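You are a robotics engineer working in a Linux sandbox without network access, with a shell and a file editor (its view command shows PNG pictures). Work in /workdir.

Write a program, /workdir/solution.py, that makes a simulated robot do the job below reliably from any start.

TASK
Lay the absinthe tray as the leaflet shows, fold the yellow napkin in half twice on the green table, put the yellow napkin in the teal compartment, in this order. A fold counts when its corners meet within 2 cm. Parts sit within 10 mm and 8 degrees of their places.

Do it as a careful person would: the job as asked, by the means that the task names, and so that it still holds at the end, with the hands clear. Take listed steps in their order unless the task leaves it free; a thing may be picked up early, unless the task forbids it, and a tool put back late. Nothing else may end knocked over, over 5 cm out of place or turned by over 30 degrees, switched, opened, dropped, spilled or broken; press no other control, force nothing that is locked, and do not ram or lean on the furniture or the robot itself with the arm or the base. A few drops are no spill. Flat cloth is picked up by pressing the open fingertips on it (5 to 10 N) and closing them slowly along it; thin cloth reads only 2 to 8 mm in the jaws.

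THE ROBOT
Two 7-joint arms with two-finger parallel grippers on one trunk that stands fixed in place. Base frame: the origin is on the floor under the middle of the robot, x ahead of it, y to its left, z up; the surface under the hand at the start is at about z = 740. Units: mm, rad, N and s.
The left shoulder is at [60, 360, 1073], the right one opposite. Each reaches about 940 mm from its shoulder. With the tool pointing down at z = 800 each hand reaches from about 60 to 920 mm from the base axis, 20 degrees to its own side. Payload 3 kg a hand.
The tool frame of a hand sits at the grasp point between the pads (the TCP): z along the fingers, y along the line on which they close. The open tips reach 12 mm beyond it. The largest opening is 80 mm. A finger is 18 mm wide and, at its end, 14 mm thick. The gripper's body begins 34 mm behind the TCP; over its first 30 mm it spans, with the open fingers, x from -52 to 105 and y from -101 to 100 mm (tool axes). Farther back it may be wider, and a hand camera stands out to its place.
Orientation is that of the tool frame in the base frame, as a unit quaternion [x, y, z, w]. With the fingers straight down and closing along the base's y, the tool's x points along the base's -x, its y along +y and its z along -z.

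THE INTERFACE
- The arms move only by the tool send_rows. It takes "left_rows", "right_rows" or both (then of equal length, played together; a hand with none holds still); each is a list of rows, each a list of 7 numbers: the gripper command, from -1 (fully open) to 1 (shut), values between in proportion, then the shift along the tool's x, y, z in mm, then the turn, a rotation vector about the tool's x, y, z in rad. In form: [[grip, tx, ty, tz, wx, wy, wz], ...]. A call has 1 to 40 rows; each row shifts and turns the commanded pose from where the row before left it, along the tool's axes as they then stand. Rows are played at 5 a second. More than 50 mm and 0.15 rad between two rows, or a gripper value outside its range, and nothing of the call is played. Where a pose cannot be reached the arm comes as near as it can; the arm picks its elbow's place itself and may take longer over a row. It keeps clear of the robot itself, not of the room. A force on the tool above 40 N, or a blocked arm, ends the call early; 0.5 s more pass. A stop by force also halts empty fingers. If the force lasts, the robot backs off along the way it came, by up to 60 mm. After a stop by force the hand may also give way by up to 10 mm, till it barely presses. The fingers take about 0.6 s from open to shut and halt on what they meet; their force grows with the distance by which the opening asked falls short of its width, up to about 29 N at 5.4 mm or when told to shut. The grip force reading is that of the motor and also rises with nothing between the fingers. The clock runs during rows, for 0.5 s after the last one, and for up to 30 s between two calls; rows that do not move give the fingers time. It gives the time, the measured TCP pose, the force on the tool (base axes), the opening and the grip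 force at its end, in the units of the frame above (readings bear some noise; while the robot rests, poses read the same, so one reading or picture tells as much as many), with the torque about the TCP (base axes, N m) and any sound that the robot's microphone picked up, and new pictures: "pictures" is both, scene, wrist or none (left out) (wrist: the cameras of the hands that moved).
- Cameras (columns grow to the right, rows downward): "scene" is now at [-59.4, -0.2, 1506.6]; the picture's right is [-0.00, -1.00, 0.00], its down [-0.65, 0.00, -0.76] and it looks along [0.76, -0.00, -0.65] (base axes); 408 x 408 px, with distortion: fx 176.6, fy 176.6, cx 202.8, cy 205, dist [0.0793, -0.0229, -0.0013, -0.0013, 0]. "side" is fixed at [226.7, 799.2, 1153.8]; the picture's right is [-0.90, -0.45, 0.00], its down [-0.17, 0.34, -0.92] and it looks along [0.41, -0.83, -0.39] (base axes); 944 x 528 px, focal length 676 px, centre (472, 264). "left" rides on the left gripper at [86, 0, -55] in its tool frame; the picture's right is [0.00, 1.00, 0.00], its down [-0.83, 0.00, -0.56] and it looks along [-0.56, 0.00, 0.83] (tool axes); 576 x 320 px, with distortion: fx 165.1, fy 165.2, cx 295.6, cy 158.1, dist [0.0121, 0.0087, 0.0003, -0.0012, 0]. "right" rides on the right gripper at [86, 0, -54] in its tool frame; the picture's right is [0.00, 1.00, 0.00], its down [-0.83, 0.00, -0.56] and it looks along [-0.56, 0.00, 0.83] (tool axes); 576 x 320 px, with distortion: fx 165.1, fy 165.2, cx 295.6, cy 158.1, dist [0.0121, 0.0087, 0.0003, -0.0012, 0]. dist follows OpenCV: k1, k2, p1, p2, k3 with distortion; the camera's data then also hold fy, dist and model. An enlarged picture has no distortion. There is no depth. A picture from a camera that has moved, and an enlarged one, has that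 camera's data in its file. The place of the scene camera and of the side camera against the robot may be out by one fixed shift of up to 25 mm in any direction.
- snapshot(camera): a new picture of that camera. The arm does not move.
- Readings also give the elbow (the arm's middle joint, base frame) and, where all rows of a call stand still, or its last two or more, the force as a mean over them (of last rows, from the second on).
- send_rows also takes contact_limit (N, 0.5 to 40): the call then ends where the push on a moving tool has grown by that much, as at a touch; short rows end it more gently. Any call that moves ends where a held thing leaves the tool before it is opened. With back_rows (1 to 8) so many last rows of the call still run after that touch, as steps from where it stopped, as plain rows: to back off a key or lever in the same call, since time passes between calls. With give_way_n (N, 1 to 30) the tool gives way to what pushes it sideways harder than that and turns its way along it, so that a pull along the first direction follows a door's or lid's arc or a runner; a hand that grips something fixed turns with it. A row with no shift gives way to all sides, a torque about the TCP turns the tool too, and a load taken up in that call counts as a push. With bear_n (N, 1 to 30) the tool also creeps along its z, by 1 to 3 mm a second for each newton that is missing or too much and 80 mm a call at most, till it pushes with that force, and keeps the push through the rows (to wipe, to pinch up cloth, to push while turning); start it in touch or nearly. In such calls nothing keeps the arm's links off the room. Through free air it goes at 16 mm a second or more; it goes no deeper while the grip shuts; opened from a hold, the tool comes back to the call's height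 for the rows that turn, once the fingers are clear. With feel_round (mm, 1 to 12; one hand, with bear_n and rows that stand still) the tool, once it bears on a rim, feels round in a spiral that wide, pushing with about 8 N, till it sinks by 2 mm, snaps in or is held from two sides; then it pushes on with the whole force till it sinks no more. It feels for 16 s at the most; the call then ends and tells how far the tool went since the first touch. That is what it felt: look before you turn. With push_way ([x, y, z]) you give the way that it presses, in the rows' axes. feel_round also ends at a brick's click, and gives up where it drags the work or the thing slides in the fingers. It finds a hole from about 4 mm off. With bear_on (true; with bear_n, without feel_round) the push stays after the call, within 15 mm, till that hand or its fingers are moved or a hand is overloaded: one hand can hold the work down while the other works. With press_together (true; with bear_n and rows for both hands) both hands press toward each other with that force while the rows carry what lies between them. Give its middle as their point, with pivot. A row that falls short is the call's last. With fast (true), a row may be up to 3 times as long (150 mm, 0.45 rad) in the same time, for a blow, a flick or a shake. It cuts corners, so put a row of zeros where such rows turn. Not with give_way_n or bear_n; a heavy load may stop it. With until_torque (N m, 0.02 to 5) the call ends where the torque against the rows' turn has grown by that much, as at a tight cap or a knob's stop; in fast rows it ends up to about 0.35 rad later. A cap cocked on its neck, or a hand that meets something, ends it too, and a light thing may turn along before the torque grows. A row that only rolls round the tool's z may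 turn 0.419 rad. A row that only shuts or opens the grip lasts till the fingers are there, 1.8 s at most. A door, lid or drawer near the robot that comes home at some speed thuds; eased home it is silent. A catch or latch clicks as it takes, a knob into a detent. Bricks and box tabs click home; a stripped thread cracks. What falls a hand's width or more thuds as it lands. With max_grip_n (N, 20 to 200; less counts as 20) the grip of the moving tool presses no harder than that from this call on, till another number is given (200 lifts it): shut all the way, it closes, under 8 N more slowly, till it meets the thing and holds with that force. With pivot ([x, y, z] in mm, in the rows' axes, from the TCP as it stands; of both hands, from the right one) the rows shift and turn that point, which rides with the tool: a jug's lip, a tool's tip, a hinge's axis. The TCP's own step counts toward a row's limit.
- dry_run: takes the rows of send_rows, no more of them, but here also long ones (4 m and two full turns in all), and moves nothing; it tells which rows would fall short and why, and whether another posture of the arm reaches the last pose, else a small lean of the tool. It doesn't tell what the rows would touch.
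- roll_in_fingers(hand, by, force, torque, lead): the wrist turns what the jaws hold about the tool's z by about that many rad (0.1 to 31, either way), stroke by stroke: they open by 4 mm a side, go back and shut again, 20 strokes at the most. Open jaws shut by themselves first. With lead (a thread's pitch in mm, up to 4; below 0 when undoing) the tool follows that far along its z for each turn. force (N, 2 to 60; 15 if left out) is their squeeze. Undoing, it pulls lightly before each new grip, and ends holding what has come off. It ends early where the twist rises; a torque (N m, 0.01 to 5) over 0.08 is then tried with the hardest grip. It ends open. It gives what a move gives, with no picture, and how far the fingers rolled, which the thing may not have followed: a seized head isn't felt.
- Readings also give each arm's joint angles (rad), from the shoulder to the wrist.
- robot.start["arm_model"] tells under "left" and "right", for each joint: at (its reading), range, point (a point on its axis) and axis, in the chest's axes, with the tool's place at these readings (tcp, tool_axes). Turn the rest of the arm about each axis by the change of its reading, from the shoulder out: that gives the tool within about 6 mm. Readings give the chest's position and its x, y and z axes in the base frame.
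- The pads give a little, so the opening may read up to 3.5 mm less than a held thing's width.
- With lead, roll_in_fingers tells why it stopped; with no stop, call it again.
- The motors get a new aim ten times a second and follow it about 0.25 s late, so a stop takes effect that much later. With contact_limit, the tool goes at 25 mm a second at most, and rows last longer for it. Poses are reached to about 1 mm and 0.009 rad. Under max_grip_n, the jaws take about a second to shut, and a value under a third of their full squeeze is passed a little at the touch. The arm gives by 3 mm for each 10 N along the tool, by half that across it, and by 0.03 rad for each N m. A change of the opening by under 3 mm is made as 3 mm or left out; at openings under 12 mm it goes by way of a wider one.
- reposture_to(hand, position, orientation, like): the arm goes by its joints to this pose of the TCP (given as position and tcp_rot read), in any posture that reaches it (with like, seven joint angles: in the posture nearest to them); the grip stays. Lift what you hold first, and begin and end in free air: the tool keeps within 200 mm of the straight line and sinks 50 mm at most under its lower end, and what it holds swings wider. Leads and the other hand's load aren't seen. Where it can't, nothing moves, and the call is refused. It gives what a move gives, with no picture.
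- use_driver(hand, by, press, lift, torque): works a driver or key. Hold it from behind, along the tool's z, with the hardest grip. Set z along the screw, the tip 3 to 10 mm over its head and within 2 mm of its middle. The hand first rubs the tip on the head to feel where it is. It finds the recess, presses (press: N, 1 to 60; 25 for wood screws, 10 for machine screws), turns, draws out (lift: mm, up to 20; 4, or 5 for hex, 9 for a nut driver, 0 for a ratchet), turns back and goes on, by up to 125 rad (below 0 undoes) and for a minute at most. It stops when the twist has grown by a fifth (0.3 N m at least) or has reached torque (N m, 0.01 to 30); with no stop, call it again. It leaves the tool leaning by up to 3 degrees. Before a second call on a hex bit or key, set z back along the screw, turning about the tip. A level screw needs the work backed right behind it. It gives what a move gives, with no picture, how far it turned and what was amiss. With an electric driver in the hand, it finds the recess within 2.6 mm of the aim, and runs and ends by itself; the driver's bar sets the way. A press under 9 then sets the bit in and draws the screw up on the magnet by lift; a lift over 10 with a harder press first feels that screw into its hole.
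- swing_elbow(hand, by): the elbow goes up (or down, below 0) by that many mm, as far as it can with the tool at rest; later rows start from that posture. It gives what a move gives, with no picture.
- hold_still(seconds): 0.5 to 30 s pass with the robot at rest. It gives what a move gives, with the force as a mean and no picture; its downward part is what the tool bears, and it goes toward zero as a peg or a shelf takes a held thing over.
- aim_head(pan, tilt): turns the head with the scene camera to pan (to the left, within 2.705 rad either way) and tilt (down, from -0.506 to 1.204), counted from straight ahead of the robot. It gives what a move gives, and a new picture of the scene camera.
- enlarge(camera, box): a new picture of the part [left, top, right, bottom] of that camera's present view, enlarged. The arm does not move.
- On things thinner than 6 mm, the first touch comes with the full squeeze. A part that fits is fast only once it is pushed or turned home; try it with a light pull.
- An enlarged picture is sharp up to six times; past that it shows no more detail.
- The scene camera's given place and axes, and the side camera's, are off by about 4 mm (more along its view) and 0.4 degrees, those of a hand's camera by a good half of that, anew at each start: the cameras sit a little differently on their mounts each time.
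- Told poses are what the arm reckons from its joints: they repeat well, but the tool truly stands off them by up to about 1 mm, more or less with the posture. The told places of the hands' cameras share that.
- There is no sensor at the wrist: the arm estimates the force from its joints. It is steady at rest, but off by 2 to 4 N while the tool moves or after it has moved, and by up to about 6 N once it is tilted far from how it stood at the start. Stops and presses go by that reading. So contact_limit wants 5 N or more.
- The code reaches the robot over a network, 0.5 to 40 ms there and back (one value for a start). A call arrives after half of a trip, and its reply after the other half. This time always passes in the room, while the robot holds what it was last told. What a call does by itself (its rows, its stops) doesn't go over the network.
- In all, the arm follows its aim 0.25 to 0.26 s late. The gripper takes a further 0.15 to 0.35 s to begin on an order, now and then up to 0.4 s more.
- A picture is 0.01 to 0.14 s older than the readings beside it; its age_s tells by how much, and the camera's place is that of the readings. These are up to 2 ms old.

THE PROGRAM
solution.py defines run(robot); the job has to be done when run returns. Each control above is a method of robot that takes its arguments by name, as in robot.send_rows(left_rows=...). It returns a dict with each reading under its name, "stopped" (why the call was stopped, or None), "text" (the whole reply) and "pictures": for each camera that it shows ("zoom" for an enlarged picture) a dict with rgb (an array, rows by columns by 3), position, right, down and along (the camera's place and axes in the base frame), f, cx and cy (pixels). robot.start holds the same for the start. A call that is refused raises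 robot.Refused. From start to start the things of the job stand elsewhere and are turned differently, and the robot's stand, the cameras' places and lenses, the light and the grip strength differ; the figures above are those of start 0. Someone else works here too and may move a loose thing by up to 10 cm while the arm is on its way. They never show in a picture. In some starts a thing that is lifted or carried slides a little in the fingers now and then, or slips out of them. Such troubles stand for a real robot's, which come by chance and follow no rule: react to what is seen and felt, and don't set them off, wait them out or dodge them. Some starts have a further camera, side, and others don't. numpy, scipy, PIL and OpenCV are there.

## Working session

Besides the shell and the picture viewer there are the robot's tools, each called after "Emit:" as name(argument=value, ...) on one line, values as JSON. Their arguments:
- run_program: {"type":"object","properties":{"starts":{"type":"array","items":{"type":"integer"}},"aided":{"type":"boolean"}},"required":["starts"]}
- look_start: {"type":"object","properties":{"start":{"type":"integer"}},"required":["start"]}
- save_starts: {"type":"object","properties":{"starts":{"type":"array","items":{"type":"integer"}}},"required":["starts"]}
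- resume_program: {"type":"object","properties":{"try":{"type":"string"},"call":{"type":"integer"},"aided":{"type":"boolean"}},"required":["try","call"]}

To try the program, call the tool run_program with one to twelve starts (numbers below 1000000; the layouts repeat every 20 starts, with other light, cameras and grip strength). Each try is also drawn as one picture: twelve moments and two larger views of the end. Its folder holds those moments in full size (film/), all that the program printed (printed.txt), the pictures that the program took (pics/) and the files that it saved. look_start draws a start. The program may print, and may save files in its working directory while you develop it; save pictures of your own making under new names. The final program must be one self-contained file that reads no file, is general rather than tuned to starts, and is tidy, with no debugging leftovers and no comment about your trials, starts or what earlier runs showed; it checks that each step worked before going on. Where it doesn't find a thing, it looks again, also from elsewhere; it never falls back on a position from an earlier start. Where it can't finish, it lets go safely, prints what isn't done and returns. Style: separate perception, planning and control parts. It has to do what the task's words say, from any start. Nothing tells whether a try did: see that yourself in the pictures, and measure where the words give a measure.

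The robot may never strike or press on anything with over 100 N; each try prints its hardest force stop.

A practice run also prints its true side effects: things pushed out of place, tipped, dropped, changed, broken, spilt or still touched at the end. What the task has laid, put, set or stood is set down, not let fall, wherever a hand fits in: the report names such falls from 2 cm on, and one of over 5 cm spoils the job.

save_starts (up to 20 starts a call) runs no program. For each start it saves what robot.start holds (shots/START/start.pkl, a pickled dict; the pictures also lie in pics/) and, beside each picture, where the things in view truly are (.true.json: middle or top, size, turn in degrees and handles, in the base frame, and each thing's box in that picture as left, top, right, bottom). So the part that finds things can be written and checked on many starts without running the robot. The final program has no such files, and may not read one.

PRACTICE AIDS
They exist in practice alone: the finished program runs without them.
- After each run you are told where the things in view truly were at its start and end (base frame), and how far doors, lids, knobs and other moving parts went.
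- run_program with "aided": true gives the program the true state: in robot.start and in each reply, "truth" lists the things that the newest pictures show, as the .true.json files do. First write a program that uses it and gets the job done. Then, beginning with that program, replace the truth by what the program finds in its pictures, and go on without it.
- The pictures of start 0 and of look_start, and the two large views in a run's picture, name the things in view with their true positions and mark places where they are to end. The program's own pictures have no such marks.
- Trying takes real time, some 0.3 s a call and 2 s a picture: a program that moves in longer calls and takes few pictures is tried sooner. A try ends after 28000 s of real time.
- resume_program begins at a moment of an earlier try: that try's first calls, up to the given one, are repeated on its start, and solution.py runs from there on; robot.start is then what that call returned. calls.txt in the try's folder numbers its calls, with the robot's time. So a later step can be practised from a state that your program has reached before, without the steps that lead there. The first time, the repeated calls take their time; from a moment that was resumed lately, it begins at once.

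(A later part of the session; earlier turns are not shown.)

```bash
cd /workdir; grep -h 'NAP rel' runs/083*/log.txt; echo; grep -h -E 'NAP (push|edge|strip)' runs/083*/log.txt | cut -c1-250; echo; grep -A25 EXC runs/083_start761/log.txt | head -60
```

```text
NAP rel narrow-diag 1 S0 13.4 S 24.9 [[36,0,1],[31,5,2],[23,7,21],[26,-2,1]] #109
NAP rel rear-stays -1 S0 24.7 S 23.2 [[48,2,3],[47,-3,2],[52,-2,1],[29,4,4]] #147
NAP rel rear-stays 1 S0 12.4 S 16.9 [[45,-3,1],[34,5,3],[31,6,4],[34,-4,1]] #107
NAP rel small -1 S0 16.4 S 19.6 [[45,1,2],[41,-3,2],[45,-4,1],[26,0,5]] #142
NAP rel narrow-up 1 S0 14.2 S 15.0 [[49,-6,2],[45,2,2],[40,6,3],[35,-5,1]] #110
NAP rel narrow-diag -1 S0 15.0 S 26.3 [[43,4,2],[45,-4,2],[47,-4,1],[21,-1,4]] #147

NAP edge err -0.06 #16
NAP strip 0.50 y -25 [[0,1],[-9,-7],[-306,-9],[-303,-6]] hang 26 #39
NAP push hand [650.9,63.2] true x-F 105 heading -5 seen [441.6,95.4] expected [427.6,81.1] #78
NAP push hand [575.9,73.7] true x-F 73 heading -4 seen [408.9,98.7] expected [388.4,89.2] #80
NAP push hand [536.9,79.6] true x-F 34 heading -4 seen [369.8,105.4] expected [355.3,90.2] #82
NAP push hand [498.,85.8] true x-F -5 heading -4 seen [331.3,111.4] expected [316.3,97.4] #84
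NAP push hand [464.,90.7] true x-F -39 heading -4 seen [296.8,118.2] expected [284.3,102.3] #86
NAP push hand [595.9,14.8] true x-F 59 heading -5 seen [396.4,54.2] expected [381.4,39.5] #119
NAP push hand [522.7,30.] true x-F 21 heading 1 seen [357.6,42.3] expected [343.1,50.8] #121
NAP push hand [481.9,28.8] true x-F -20 heading 5 seen [317.1,27.2] expected [302.6,26.2] #123
NAP push hand [465.2,24.8] true x-F -37 heading 6 seen [299.4,19.8] expected [284.4,8.5] #125
NAP edge err -1.31 #16
NAP strip 0.49 y -45 [[3,1],[-6,-6],[-302,-13],[-300,-10]] hang 31 #40
NAP push hand [723.,44.2] true x-F 78 heading -4 seen [492.1,68.1] expected [498.1,69.6] #79
NAP push hand [648.9,59.6] true x-F 41 heading 1 seen [456.2,62.7] expected [459.7,80.7] #81
NAP push hand [609.2,61.9] true x-F 2 heading 5 seen [416.3,52.7] expected [422.3,66.9] #83
NAP push hand [570.3,57.8] true x-F -36 heading 8 seen [376.9,36.2] expected [382.9,50.1] #85
NAP push hand [687.,31.3] true x-F 50 heading -1 seen [466.2,41.2] expected [469.7,42.5] #116
NAP push hand [611.8,38.6] true x-F 5 heading 7 seen [421.,20.9] expected [430.,47.8] #118
NAP push hand [572.6,28.7] true x-F -35 heading 9 seen [379.9,4.3] expected [385.4,13.7] #120
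NAP push hand [651.6,126.5] true x-F 24 heading -2 seen [438.9,132.1] expected [444.9,132.9] #158
NAP push hand [578.3,130.8] true x-F 14 heading -6 seen [428.5,140.1] expected [405.,136.1] #160
NAP push hand [538.,137.9] true x-F 9 heading -9 seen [423.6,144.7] expected [395.1,148.] #162
NAP push hand [497.9,144.8] true x-F -27 heading -23 seen [386.8,173.5] expected [390.3,152.5] #164
NAP push hand [489.9,150.] true x-F -31 heading -25 seen [383.,182.8] expected [384.,179.3] #166
NAP push hand [484.9,153.3] true x-F -33 heading -29 seen [379.5,189.7] expected [383.5,186.7] #168
NAP edge err 0.78 #16
NAP strip 0.49 y -23 [[0,-1],[-10,-9],[-307,-11],[-303,-5]] hang 26 #41
NAP push hand [760.1,81.8] true x-F 114 heading -6 seen [541.9,100.5] expected [538.4,98.2] #80
NAP push hand [685.7,91.2] true x-F 74 heading -5 seen [502.2,99.8] expected [499.2,106.1] #82
NAP push hand [645.2,94.3] true x-F 34 heading -2 seen [463.3,97.1] expected [458.8,100.9] #84
NAP push hand [606.7,95.6] true x-F -5 heading -1 seen [424.8,92.7] expected [419.8,95.] #86
NAP push hand [570.,92.5] true x-F -42 heading 0 seen [385.3,87.6] expected [384.8,88.3] #88
NAP push hand [690.3,36.5] true x-F 46 heading 0 seen [477.3,49.2] expected [471.3,46.8] #119
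NAP push hand [615.8,43.5] true x-F 7 heading 7 seen [438.,31.4] expected [431.5,51.4] #121
NAP push hand [575.9,34.9] true x-F -33 heading 10 seen [397.8,12.1] expected [392.8,21.4] #123
NAP push hand [570.3,32.9] true x-F -39 heading 10 seen [391.2,9.2] expected [385.2,7.2] #125
NAP edge err -0.45 #16
NAP strip 0.49 y -24 [[1,0],[-11,-6],[-305,-8],[-302,-3]] hang 28 #40
NAP push hand [773.6,73.4] true x-F 127 heading -2 seen [556.6,106.4] expected [549.6,83.6] #79
NAP push hand [698.9,79.1] true x-F 96 heading -4 seen [525.4,114.9] expected [509.9,88.4] #81
NAP push hand [659.6,86.] true x-F 58 heading -6 seen [487.,126.5] expected [479.,99.2] #83
NAP push hand [620.4,96.7] true x-F 20 heading -7 seen [448.7,140.5] expected [441.2,113.2] #85
NAP push hand [582.4,107.4] true x-F -11 heading -14 seen [417.5,165.1] expected [403.5,129.6] #87
NAP push hand [559.7,120.2] true x-F -23 heading -22 seen [405.3,194.7] expected [386.8,155.2] #89
NAP push hand [546.5,128.1] true x-F -30 heading -27 seen [397.,214.1] expected [385.5,179.3] #91
NAP push hand [540.9,131.3] true x-F -32 heading -29 seen [394.9,223.6] expected [384.4,194.6] #93
NAP push hand [536.5,133.4] true x-F -32 heading -32 seen [394.6,229.2] expected [384.1,203.] #95
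NAP push hand [533.2,135.6] true x-F -33 heading -34 seen [393.1,235.5] expected [384.1,208.5] #97

PRINT EXC #161
```

```bash
cd /workdir; cat src/6_cloth.py; cat dev/z9.py
```

```text
class NapkinFolder:
    """Folds the napkin twice and takes it to the tray."""

    def __init__(self, worker):
        self.worker, self.arms, self.eyes = worker, worker.arms, worker.eyes
        self.scene, self.planner = worker.scene, ClothPlanner(worker.planner)
        self.loose_way = 45 * DEG  # in which the corners of the folded napkin point

    def look_at_napkin(self, hand, yaw, height):
        self.worker.look_from_above(hand, self.eyes.napkin.mean(axis=0), yaw, height)

    def holds(self, way):
        """The frame midway between the hands, and their poses in it."""
        poses = {hand: self.arms.pose(hand) for hand in HANDS}
        frame = np.array([*(poses['left'] + poses['right'])[:3] / 2, way])
        return frame, {hand: seen_from(frame, pose) for hand, pose in poses.items()}

    def postures(self):
        return {hand: (self.arms.pose(hand), self.arms.angles(hand)) for hand in HANDS}

    def carry(self, frames, holds, **options):
        self.arms.move(pair_paths(frames, holds), slack=12, **options)

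    def let_go(self, opening):
        self.arms.jaws(HANDS, opening, jaw_step=15, rest=0 if opening < 40 else 2)
        self.arms.nudge({hand: UP * 60 for hand in HANDS})
        self.arms.nudge({hand: UP * 120 for hand in HANDS})

    def check_pinches(self, least):
        """Lets the cloth down again unless each hand has enough of it."""
        if any(self.arms.opening(hand) < thickness for hand, thickness in least.items()):
            self.arms.nudge({hand: UP * (TABLE + 18 - self.arms.pose(hand)[2]) for hand in HANDS},
                            step=10)
            self.let_go(30)
            return False
        return True

    def slide_flat(self, corners, slide):
        """Draws the flat napkin sideways under the open fingertips."""
        arms, hand = self.arms, 'left' if slide > 0 else 'right'
        frame, holds = self.planner.side_pinches(corners)
        pose = wound(hand, placed(frame, holds[hand]))
        self.worker.park(OTHER[hand])
        self.worker.travel(hand, shifted(pose, UP * 50), 80)
        arms.move({hand: [shifted(pose, UP * 6)]}, step=25, rest=2)
        arms.press(hand, 5, TABLE + 13.5)
        arms.nudge({hand: slide * heading(frame[3] + math.pi / 2)}, step=8, bear_n=5)
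        arms.nudge({hand: UP * 80}, step=20)
        self.eyes.napkin = corners + [0, slide, 0]

    def fold_first(self):
        arms = self.arms
        edge = np.array([self.scene['table'][0], self.eyes.napkin[:, 1].mean(), TABLE])
        self.worker.look_from_above('left', edge + (30, 0, 0), 0, 240)
        self.eyes.measure_edge('left', edge)
        self.look_at_napkin('left', 0, 380)
        self.eyes.lying('left', 0)
        corners = self.eyes.napkin
        slide = self.planner.room_making(corners)
        if slide:
            self.slide_flat(corners, slide)
            return False
        frame, holds = self.planner.side_pinches(corners)
        for hand, path in pair_paths([shifted(frame, UP * 190)], holds).items():
            self.worker.travel(hand, path[0], 60)
        frame, holds = self.planner.side_pinches(self.eyes.napkin_sides())
        laying = self.planner.first_laying(holds, self.postures())
        self.carry([shifted(frame, UP * 50), shifted(frame, UP * 4)], holds, step=30)
        arms.wait(HANDS, 6, bear_n=7)
        arms.jaws(HANDS, 0, jaw_step=4, rest=0, bear_n=7)
        arms.wait(HANDS, 3)
        frame, holds = self.holds(frame[3])
        arms.nudge({hand: UP * 30 for hand in HANDS}, step=15)
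        if not self.check_pinches({'left': 0.5, 'right': 0.5}):
            return False
        hanging = shifted(frame, UP * 172)
        self.carry([hanging], holds, step=15)
        self.carry([(hanging + laying[0]) / 2, laying[0]], holds, step=20, turn=0.08, rest=3)
        self.carry(laying[1:], holds, step=48)
        self.let_go(30)
        self.eyes.napkin = placed(laying[-1], lattice((-130, 20), (-150, 150), (-18,)))
        return True

    def clamp(self, tips, thinnest):
        """Takes what overhangs the table's edge, each hand at its tip; False if it is missed."""
        arms = self.arms
        for lean in np.array(LEANS) * DEG:
            clamps = {hand: self.planner.edge_clamp(hand, tip, lean) for hand, tip in tips.items()}
            if all(arms.can_follow(hand, shifted(approach + closing, (-5, 0, 0)))
                   for hand, (approach, closing) in clamps.items()):
                break
        else:
            raise Trouble('the napkin cannot be reached at the edge of the table')
        approach, closing = ({hand: clamp[part] for hand, clamp in clamps.items()} for part in (0, 1))
        arms.move(approach, step=25)
        arms.play(closing, step=4, jaw_step=6)
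        arms.play({hand: path[-1:] for hand, path in closing.items()}, step=4, jaw_step=6, rest=4)
        if all(arms.opening(hand) > thinnest for hand in tips):
            return True
        arms.play({hand: closing[hand][::-1] + approach[hand][::-1] for hand in tips},
                  step=10, jaw_step=10)
        return False

    def fold_second(self):
        arms, eyes, planner = self.arms, self.eyes, self.planner
        self.look_at_napkin('left', 0, 330)
        eyes.lying('left', 1)
        tips = {}
        for (hand, side), corner in zip(SIDE.items(), eyes.napkin):
            lookout = pose_at(corner + (60, 16 * side, 170), -side * math.pi / 2)
            self.worker.travel(hand, lookout, 80)
            tips[hand] = eyes.corner(hand, corner, side * 135 * DEG) - (0, side * TUNE['inset'], 0)
        flap = self.scene['table'][0] - tips['left'][0] + 7
        if not self.clamp(tips, 1.0):
            return False
        spacing = distance(*tips.values()) + 2 * TUNE['stretch']
        near_left, near_right, far_right, far_left = eyes.napkin
        end = np.array([*far_left[:2], TABLE, bearing(far_left + far_right - near_left - near_right)])
        inset = -seen_from(end, tips['left'])[1] - TUNE['stretch']
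        arms.nudge({hand: UP * 15 for hand in HANDS})
        arms.move(planner.folding(end, inset, spacing, planner.RAISING[:1]), step=14, slack=10)
        end = planner.drawing(end)[1]
        arms.move(planner.folding(end, inset, spacing, planner.RAISING), step=14, rest=1, slack=10)
        end = placed(eyes.strip_end(end), (TUNE['aim'] - flap, 0, 0, 0))
        arms.move(planner.folding(end, TUNE['gap'], spacing, planner.LOWERING), step=10, rest=1, slack=10)
        self.let_go(72)
        eyes.napkin = placed(end, lattice((flap, flap - 150), (0, -150), (3,)))
        return True

    def come_astride(self, loose, closed):
        """Sets the left hand's fingers down behind the closed corner."""
        pose = self.planner.astride(loose, closed, -8)
        self.worker.travel('left', shifted(pose, UP * 50), 44)
        self.arms.move({'left': [shifted(pose, UP * 8)]}, step=25)
        self.arms.move({'left': [pose]}, step=4)

    def leave_corner(self):
        away = placed(self.arms.pose('left')[:4], (15, 0, 0, 0, 0, 0))
        self.arms.move({'left': [away, shifted(away, UP * 100)]}, step=20)

    def turn_round(self, loose, closed):
        path = self.planner.turning(loose, closed)
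        self.come_astride(loose, closed)
        self.arms.move({'left': path[:1]}, step=4)
        self.arms.move({'left': path[1:]}, step=16, slack=10)
        self.leave_corner()
        self.eyes.napkin, self.loose_way = path[-1][None, :3] - (90, 0, 10), math.pi

    def push_to_edge(self, loose, closed):
        """Slides the folded napkin, by its closed corner, till the loose corners overhang."""
        aim = self.scene['table'][0] - 36
        if loose[0] < aim + 6:
            return loose
        self.come_astride(loose, closed)
        offset = loose - self.eyes.nearest_tip(loose)
        pose = self.planner.astride(loose, closed, 27)
        for _ in range(12):
            pose, loose = self.planner.pushing(pose, loose, aim)
            self.arms.move({'left': [pose]}, step=8)
            seen = self.eyes.nearest_tip(loose) + offset
            if distance(seen, loose) < 45:
                loose = seen
            if loose[0] < aim + 3:
                break
        self.leave_corner()
        self.eyes.napkin = np.array([loose, pose[:3]])
        return loose

    def take_corners(self, loose):
        """Takes all four loose corners at the table's edge; returns the path to lay them, if so."""
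        lookout = pose_at((self.scene['table'][0] + 25, loose[1], TABLE + 150), math.pi / 2)
        self.worker.park('left')
        self.worker.travel('right', lookout, 80)
        loose, closed = self.eyes.folded_napkin('right', math.pi)
        path = self.planner.tray_laying(bearing(closed - loose))
        tip = self.eyes.corner('right', np.array([*loose[:2], TABLE + 1]), math.pi)
        taken = tip[0] < self.scene['table'][0] - 25 and self.clamp({'right': tip}, 2.5)
        return path if taken else None

    def lay_in_tray(self, path):
        arms = self.arms
        arms.move({'right': path[1:-1]}, step=15, slack=10)
        arms.play({'right': [np.append(path[-2], 60)]}, rest=4)
        arms.play({'right': path[-1:]}, step=10)

    def stow(self):
        arms = self.arms
        self.look_at_napkin('left', 0, 300)
        loose, closed = self.eyes.folded_napkin('left', self.loose_way)
        if abs(bearing(closed - loose)) > 20 * DEG:
            self.turn_round(loose, closed)
            return False
        path = self.take_corners(self.push_to_edge(loose, closed))
        if not path:
            return False
        arms.move({'right': self.planner.peeling(arms.pose('right'), 250)}, step=15, rest=2, slack=15)
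        self.worker.travel('right', path[0], load=self.planner.HANGING, step=25)
        arms.wait(['right'], 3)
        if not arms.holds('right'):
            raise Trouble('the napkin has slipped from the fingers')
        self.lay_in_tray(path)
        self.worker.look_from_above('right', placed(self.scene['tray'], COMPARTMENT), 0, 320)
        if not self.eyes.napkin_in_tray('right'):
            raise Unfinished('the napkin is not seen lying within the compartment')
        return True


def run(robot):
    worker = Worker(robot)
    layer, folder = TrayLayer(worker), NapkinFolder(worker)
    steps = [('laying the tray', layer.lay_next, 40),
             ('the first fold', folder.fold_first, 6),
             ('the second fold', folder.fold_second, 4),
             ('putting the napkin in the teal compartment', folder.stow, 6)]
    try:
        worker.survey()
        while steps:
            worker.persist(*steps[0][1:])
            steps.pop(0)
    except (Unfinished, robot.Refused) as reason:
        print(f"Not done: {', '.join(step[0] for step in steps)} ({reason})")
    worker.let_go_safely()

VARS = [
 ('narrow-diag', 0, [(0, 9, 14), (20, 45, 14), (20, 70, 14)]),
 ('rear-stays', 0, [(15, 9, 30), (30, 22, 30), (32, 70, 30)]),
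 ('small', 0, [(10, 9, 22), (22, 28, 22), (24, 70, 22)]),
 ('narrow-up', 0, [(0, 9, 14), (4, 70, 14)]),
]
def spread(): C = DEV.truth['napkin']; return max(np.linalg.norm(a - b) for a in C for b in C)
def stow(self):
    arms = self.arms; F = self.scene['table'][0]; cycle = 0
    for _ in range(16):
        self.look_at_napkin('left', 0, 300)
        loose, closed = self.eyes.folded_napkin('left', self.loose_way)
        if abs(bearing(closed - loose)) > 20 * DEG:
            self.turn_round(loose, closed); continue
        if not self.take_corners(self.push_to_edge(loose, closed)): continue
        S0 = spread()
        arms.move({'right': self.planner.peeling(arms.pose('right'), 250)}, step=15, rest=2, slack=15)
        name, lean, leave = VARS[(DEV.v + cycle) % len(VARS)]; face = -1 if (cycle + DEV.v // 4 + cycle // 4) % 2 else 1; cycle += 1
        way = math.pi if face > 0 else 140 * DEG; end = np.array([F + 95, 40 if face > 0 else 120, TABLE + 12, way])
        at = lambda x, z, k=1: within_reach('right', placed(end, (x, 0, z, -face * math.pi / 2, 0, face * k * lean * DEG)))
        self.worker.travel('right', at(-185, 232, 0), load=self.planner.HANGING, step=25); arms.wait(['right'], 3)
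        z = leave[0][1]
        arms.move({'right': [at(-185, 192, 0), at(-140, 152, .3), at(-50, 53 + z, .7), at(0, z)]}, step=15, slack=10, rest=1)
        arms.play({'right': [np.append(at(*leave[0][:2]), leave[0][2])]}, step=6, jaw_step=12, rest=3)
        arms.play({'right': [np.append(at(x, z), o) for x, z, o in leave[1:]]}, step=7, rest=2)
        snap('c', end, 200, ('right',))
        log('NAP rel', name, face, 'S0 %.1f S %.1f' % (S0, spread()), seen_from(shifted(end, -12 * UP), DEV.truth['napkin']).round().astype(int))
        self.eyes.napkin = placed(end, [(-60, 0, -10)]); self.loose_way = way
        if cycle == 6: break
    return True
def setup():
    skip_tray(); DEV.v = variant('z9'); log('VARIANT', DEV.v); NapkinFolder.stow = stow
```

```bash
cd /workdir; cat src/3b_cloth_planning.py; cat src/0_head.py
```

```text
LEANS = [27, 22, 19, 16]
TUNE = dict(overhang=25, inset=9, aim=3, gap=6, stretch=1.5, leans=(16, 9, 0))


def pair_paths(frames, holds):
    """Both hands ride as one body: the paths of poses in its frame along a list of frames."""
    paths = {}
    for hand, hold in holds.items():
        path = np.array([placed(frame, hold) for frame in frames])
        path[:, 3] += wound(hand, path[0])[3] - path[0, 3]
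        paths[hand] = list(path)
    return paths


class ClothPlanner:
    """Where the hands go for each fold, and for taking the folded napkin to the tray.

    For the first fold the crease is pinched at both ends and lifted till both halves hang. They
    are laid down so that one end of the strip overhangs the table's front edge. There both
    layers can be taken by their faces and folded over. The napkin is then turned and pushed
    till its four corners overhang, and is carried by them, so that they cannot part.
    """

    FIRST_WAY = -90 * DEG
    FIRST_LAYING = [(-180, 0, 172, 0), (-180, 0, 150, 0), (-120, 0, 97, 0), (0, 0, 6, 0)]
    RAISING = [(-240, 75, 0), (-160, 92, 0), (-90, 75, -6)]  # fingertips' x, z and lean
    LOWERING = [(-20, 40, -10), (0, 8, -11)]
    PIVOT = (-156, -42)  # about which it turns, in the frame of its closed corner
    TRAY_LAYING = [(-185, 230, 0), (-185, 190, 0), (-140, 150, 0.3), (-50, 65, 0.7), (0, 24, 1),
                   (5, 84, 1)]  # x, z and share of the lean; the last one leaves the napkin
    HANGING = np.array([(x * width, y, z) for z, width in ((60, 70), (100, 108), (150, 60), (205, 0))
                        for x in (-1, 0, 1) for y in (-20, 20)], float)

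    def __init__(self, planner):
        self.planner, self.scene = planner, planner.scene

    def hand_cost(self, paths, opening):
        cost = 0
        for hand, path in paths.items():
            path = np.array([path[0], *path])
            path = divided(path, step_counts(path, 30, 1))
            cost += (strain(hand, path) + self.planner.crowding(hand, path, opening, ('table',))).max()
        return cost

    def cloth_cost(self, points, skip=('table',)):
        return sum(8 * (max(0, 35 - gap.min()) / 35) ** 2 for gap in self.planner.gaps(points, skip))

    @staticmethod
    def side_pinches(corners):
        """The frame of the first crease, and the hands on its ends."""
        near_left, near_right, far_right, far_left = corners
        way = bearing(far_left - near_left + far_right - near_right)
        frame = np.array([*corners.mean(axis=0)[:2], TABLE + 13, way])
        holds = {}
        for hand, middle in zip(HANDS, ((near_left + far_left) / 2, (near_right + far_right) / 2)):
            x, y, _ = seen_from(frame, middle)
            holds[hand] = pose_at((x, y - 20 * SIDE[hand], 0), -SIDE[hand] * math.pi / 2)
        return frame, holds

    def room_making(self, corners):
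        """How far to the left the flat napkin has to slide for both hands to fit over its sides."""
        frame, holds = self.side_pinches(corners)
        slides = np.arange(-150, 151, 30)
        costs = [self.hand_cost(pair_paths([placed(frame, (0, slide, 0, 0))], holds), 60)
                 + self.cloth_cost(corners + [0, slide, 2]) * (slide != 0)
                 + 2 * (slide != 0) + abs(slide) / 100 for slide in slides]
        if min(costs) >= IMPOSSIBLE:
            raise Unfinished('there is no room to take the napkin')
        return slides[np.argmin(costs)]

    def first_laying(self, holds, postures):
        """The frames along which the first fold is laid, where all that follows has most room."""
        front, options = self.scene['table'][0], []
        for y in range(-200, 141, 20):
            end = np.array([front + NAPKIN_SIDE / 2 + 1 - TUNE['overhang'], y, TABLE + 13, self.FIRST_WAY])
            cloth = placed(end, lattice(range(-200, 26, 25), range(-155, 156, 31), (-8,)))
            options.append((self.cloth_cost(cloth) + self.later_cost(y + 57) + abs(y + 70) / 100, end))
        bound, best = IMPOSSIBLE, None
        for cost, end in sorted(options, key=lambda option: option[0]):
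            if cost < bound:
                frames = placed(end, self.FIRST_LAYING)
                paths = pair_paths(frames, holds)
                cost += self.hand_cost(paths, 30) + sum(
                    self.planner.linkages[hand].rehearsal(angles, [pose, *paths[hand]])
                    for hand, (pose, angles) in postures.items())
                if cost < bound:
                    bound, best = cost, frames
        if best is None:
            raise Unfinished('there is no room to fold the napkin')
        return best

    def later_cost(self, y):
        """The cost of folding a strip that lies at this y once more, and of turning it."""
        end = np.array([self.scene['table'][0] + 278, y + 72, TABLE, 0])
        return (self.hand_cost(self.folding(end, 6, 128, [(-300, 60, 5)]), 80)
                + self.drawing(end)[0])

    def drawing(self, end):
        """The cost, and the frame to which the strip's far end is best drawn before the fold."""
        options = []
        for pull in range(0, 121, 30):
            drawn = placed(end, (-pull, 0, 0, 0))
            folding = self.folding(drawn, 6, 128, self.RAISING + self.LOWERING)
            turning = self.turning(drawn[:3], placed(drawn, (-150, -150, 0)))
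            napkin = turning[-1][:3] + ring(106, -8, 12) - (91, 0, 0)
            options.append((self.hand_cost(folding, 70) + self.hand_cost({'left': turning[::3]}, 44)
                            + self.cloth_cost(napkin) + pull / 40, drawn))
        return min(options, key=lambda option: option[0])

    @staticmethod
    def folding(end, inset, spacing, waypoints):
        """Both hands' paths with the near end of the strip, given in the frame of its far end."""
        return {hand: list(wound(hand, placed(end, [
            pinch_pose((x, -inset - spacing * (hand == 'right'), z), 12,
                       -side * math.pi / 2, 0, -side * lean * DEG) for x, z, lean in waypoints])))
                for hand, side in SIDE.items()}

    @staticmethod
    def astride(loose, closed, depth):
        """The pose in which the fingers stand on either side of the closed corner."""
        back = unit(closed - loose)
        return wound('left', pose_at((*(closed - depth * back)[:2], TABLE + 13.5), bearing(back)))

    def turning(self, loose, closed):
        """The arc on which they push it round till the loose corners point to the robot."""
        angle = bearing(closed - loose)
        pivot = np.append(placed((*closed, angle), (self.PIVOT[0], self.PIVOT[1] * -np.sign(angle), 0)), 0)
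        hold = seen_from(pivot, self.astride(loose, closed, 15))
        return [placed(spun(pivot, turn), hold) for turn in np.linspace(0, -angle, 31)]

    @staticmethod
    def pushing(pose, loose, aim):
        """The next stride of that push: like a barrow, the napkin is steered from behind."""
        angle = bearing(pose[:3] - loose)
        stride = -min(40, loose[0] - aim) * heading(np.clip(2.5 * angle, -30 * DEG, 30 * DEG))
        return wound('left', pose_at(pose[:3] + stride, angle)), loose + stride

    def edge_clamp(self, hand, tip, lean):
        """Paths that bring one finger under the corners that overhang the table, and shut on them."""
        front, side, wide = self.scene['table'][0], SIDE[hand], 80
        overhang, deep = front - tip[0], min(28, wide * math.sin(lean) - 9)
        out = max(8, overhang + 2 - deep * math.tan(lean))

        def lower_tip(before, z, opening):
            pose = pinch_pose((front - before, tip[1], TABLE + z), 12,
                              -side * math.pi / 2, 0, -side * lean)
            return np.append(shifted(pose, side * tool_axes(pose)[:, 1] * max(opening, 4) / 2), opening)

        under = lower_tip(max(out, overhang + 10), -deep, wide)
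        above = shifted(under, (30, 0, 160))
        above[5] /= 2
        closing = [lower_tip(out, -deep, wide), lower_tip(max(6, out - 8), -0.35 * deep, wide),
                   lower_tip(8, 1, wide - 10), lower_tip(6, 6, 16), lower_tip(6, 6, 0)]
        return [above, shifted(under, UP * 50), under], closing

    @staticmethod
    def peeling(clamp, height):
        """From the clamp up and over the table, till the napkin hangs."""
        return [shifted([*clamp[:5], clamp[5] * lean], by) for by, lean in (
            ((3, 0, 30), 1), ((40, 0, 110), 0.55), ((110, 0, 200), 0.15), ((150, 0, height), 0))]

    def tray_laying(self, skew):
        """The right hand's path along the best diagonal of the compartment, either face up."""
        tray, linkage = self.scene['tray'], self.planner.linkages['right']
        bound, best = IMPOSSIBLE, None
        for lean, face, way in itertools.product(TUNE['leans'], (1, -1), tray[3] + spins(4) + 45 * DEG):
            end = np.array([*placed(tray, COMPARTMENT) + 52 * heading(way) + UP * 14, way])
            wanted = placed(end, [(x, 0, z, -face * (math.pi / 2 + skew), 0, face * share * lean * DEG)
                                  for x, z, share in self.TRAY_LAYING])
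            path = np.array([within_reach('right', pose) for pose in wanted])
            path[:, 3] = np.unwrap(path[:, 3])
            cloth = self.planner.hand_points('right', path[:2] * [1, 1, 1, 1, 0, 0], self.HANGING)
            lying = placed(end, lattice((-52,), (-106, 106), (20, 60)))
            cost = (self.hand_cost({'right': path}, 60) + 5 * np.abs(path - wanted)[:, 4:].max()
                    + 3 * self.cloth_cost(np.vstack([*cloth[:, 1:], lying]), ('table', 'tray'))
                    - lean / 2 - face / 2)
            if cost < bound:
                cost += linkage.rehearsal(linkage.natural(path[0]), path)
                if cost < bound:
                    bound, best = cost, list(path)
        if best is None:
            raise Trouble('no way to lay the napkin in the compartment')
        return best
"""Lay the absinthe tray, fold the napkin twice and put it in the teal compartment.

Units are mm and rad. A pose is [x, y, z, yaw, pitch, roll] of a tool in the base frame, with
all angles zero for fingers down and the camera toward the robot. A frame is [x, y, z, yaw] of
an upright thing, taken at the middle of its foot.
"""
import itertools
import math
from collections import namedtuple

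import cv2
import numpy as np
from scipy import ndimage, optimize
from scipy.spatial.transform import Rotation

# ======================================================================== the things

HANDS = ('left', 'right')
SIDE = {'left': 1, 'right': -1}
OTHER = {'left': 'right', 'right': 'left'}
UP = np.array([0.0, 0.0, 1.0])
DEG = math.pi / 180

TABLE = 740.0
NAPKIN_SIDE = 300.0
FOLDED = ('open', 'folded once', 'folded twice')
PARTS = ('carafe', 'saucer', 'glass', 'spoon', 'cube')  # in the leaflet's order
HEIGHT = {'carafe': 108, 'saucer': 18, 'glass': 127, 'spoon': 4, 'cube': 16, 'rest': 18}
SYMMETRY = {'carafe': 24, 'saucer': 24, 'glass': 24, 'spoon': 1, 'cube': 4}

# In the tray's frame y points to the end with the rings; in the spoon's, x points to its tip.
SMALL_RING = (61.4, 103.8, 6.0)
LARGE_RING = (-39.5, 103.8, 6.0)
COMPARTMENT = (0.0, -66.0, 6.0)
BLADE_MIDDLE = 25.3
PLACES = {'carafe': SMALL_RING, 'saucer': LARGE_RING, 'glass': (*LARGE_RING[:2], 11),
          'spoon': (LARGE_RING[0] - BLADE_MIDDLE, LARGE_RING[1], 138), 'cube': (*LARGE_RING[:2], 140)}
SUPPORT = {'carafe': 'tray', 'saucer': 'tray', 'glass': 'saucer', 'spoon': 'glass', 'cube': 'spoon'}

# Upright prisms that enclose each thing: x, y, half length, half width, rounding, top.
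SOLIDS = {
    'table': [(350, 0, 350, 2000, 0, 0)],
    'carafe': [(0, 0, 0, 0, 27, 80), (0, 0, 0, 0, 17, 108)],
    'saucer': [(0, 0, 0, 0, 55, 18)],
    'glass': [(0, 0, 0, 0, 37, 127)],
    'spoon': [(-42, 0, 33, 5, 1, 4), (33, 0, 27, 4, 16, 4)],
    'cube': [(0, 0, 8, 8, 0, 16)],
    'rest': [(0, 0, 120, 25, 0, 18)],
    'tray': [(0, 0, 107, 172, 0, 6), (104.5, 0, 3, 172, 0, 22), (-104.5, 0, 3, 172, 0, 22),
             (0, 169.5, 107, 3, 0, 22), (0, -169.5, 107, 3, 0, 22), (0, 38, 107, 4, 0, 22)],
    'leaflet': [(100 + s / 2, 0, 100 - s / 2, 212, 0, 1.75 * (s + 25)) for s in range(0, 150, 25)],
}


class Trouble(Exception):
    """A step went wrong in a way that another look and another try may mend."""


class Unfinished(Exception):
    """A step could not be done."""
```

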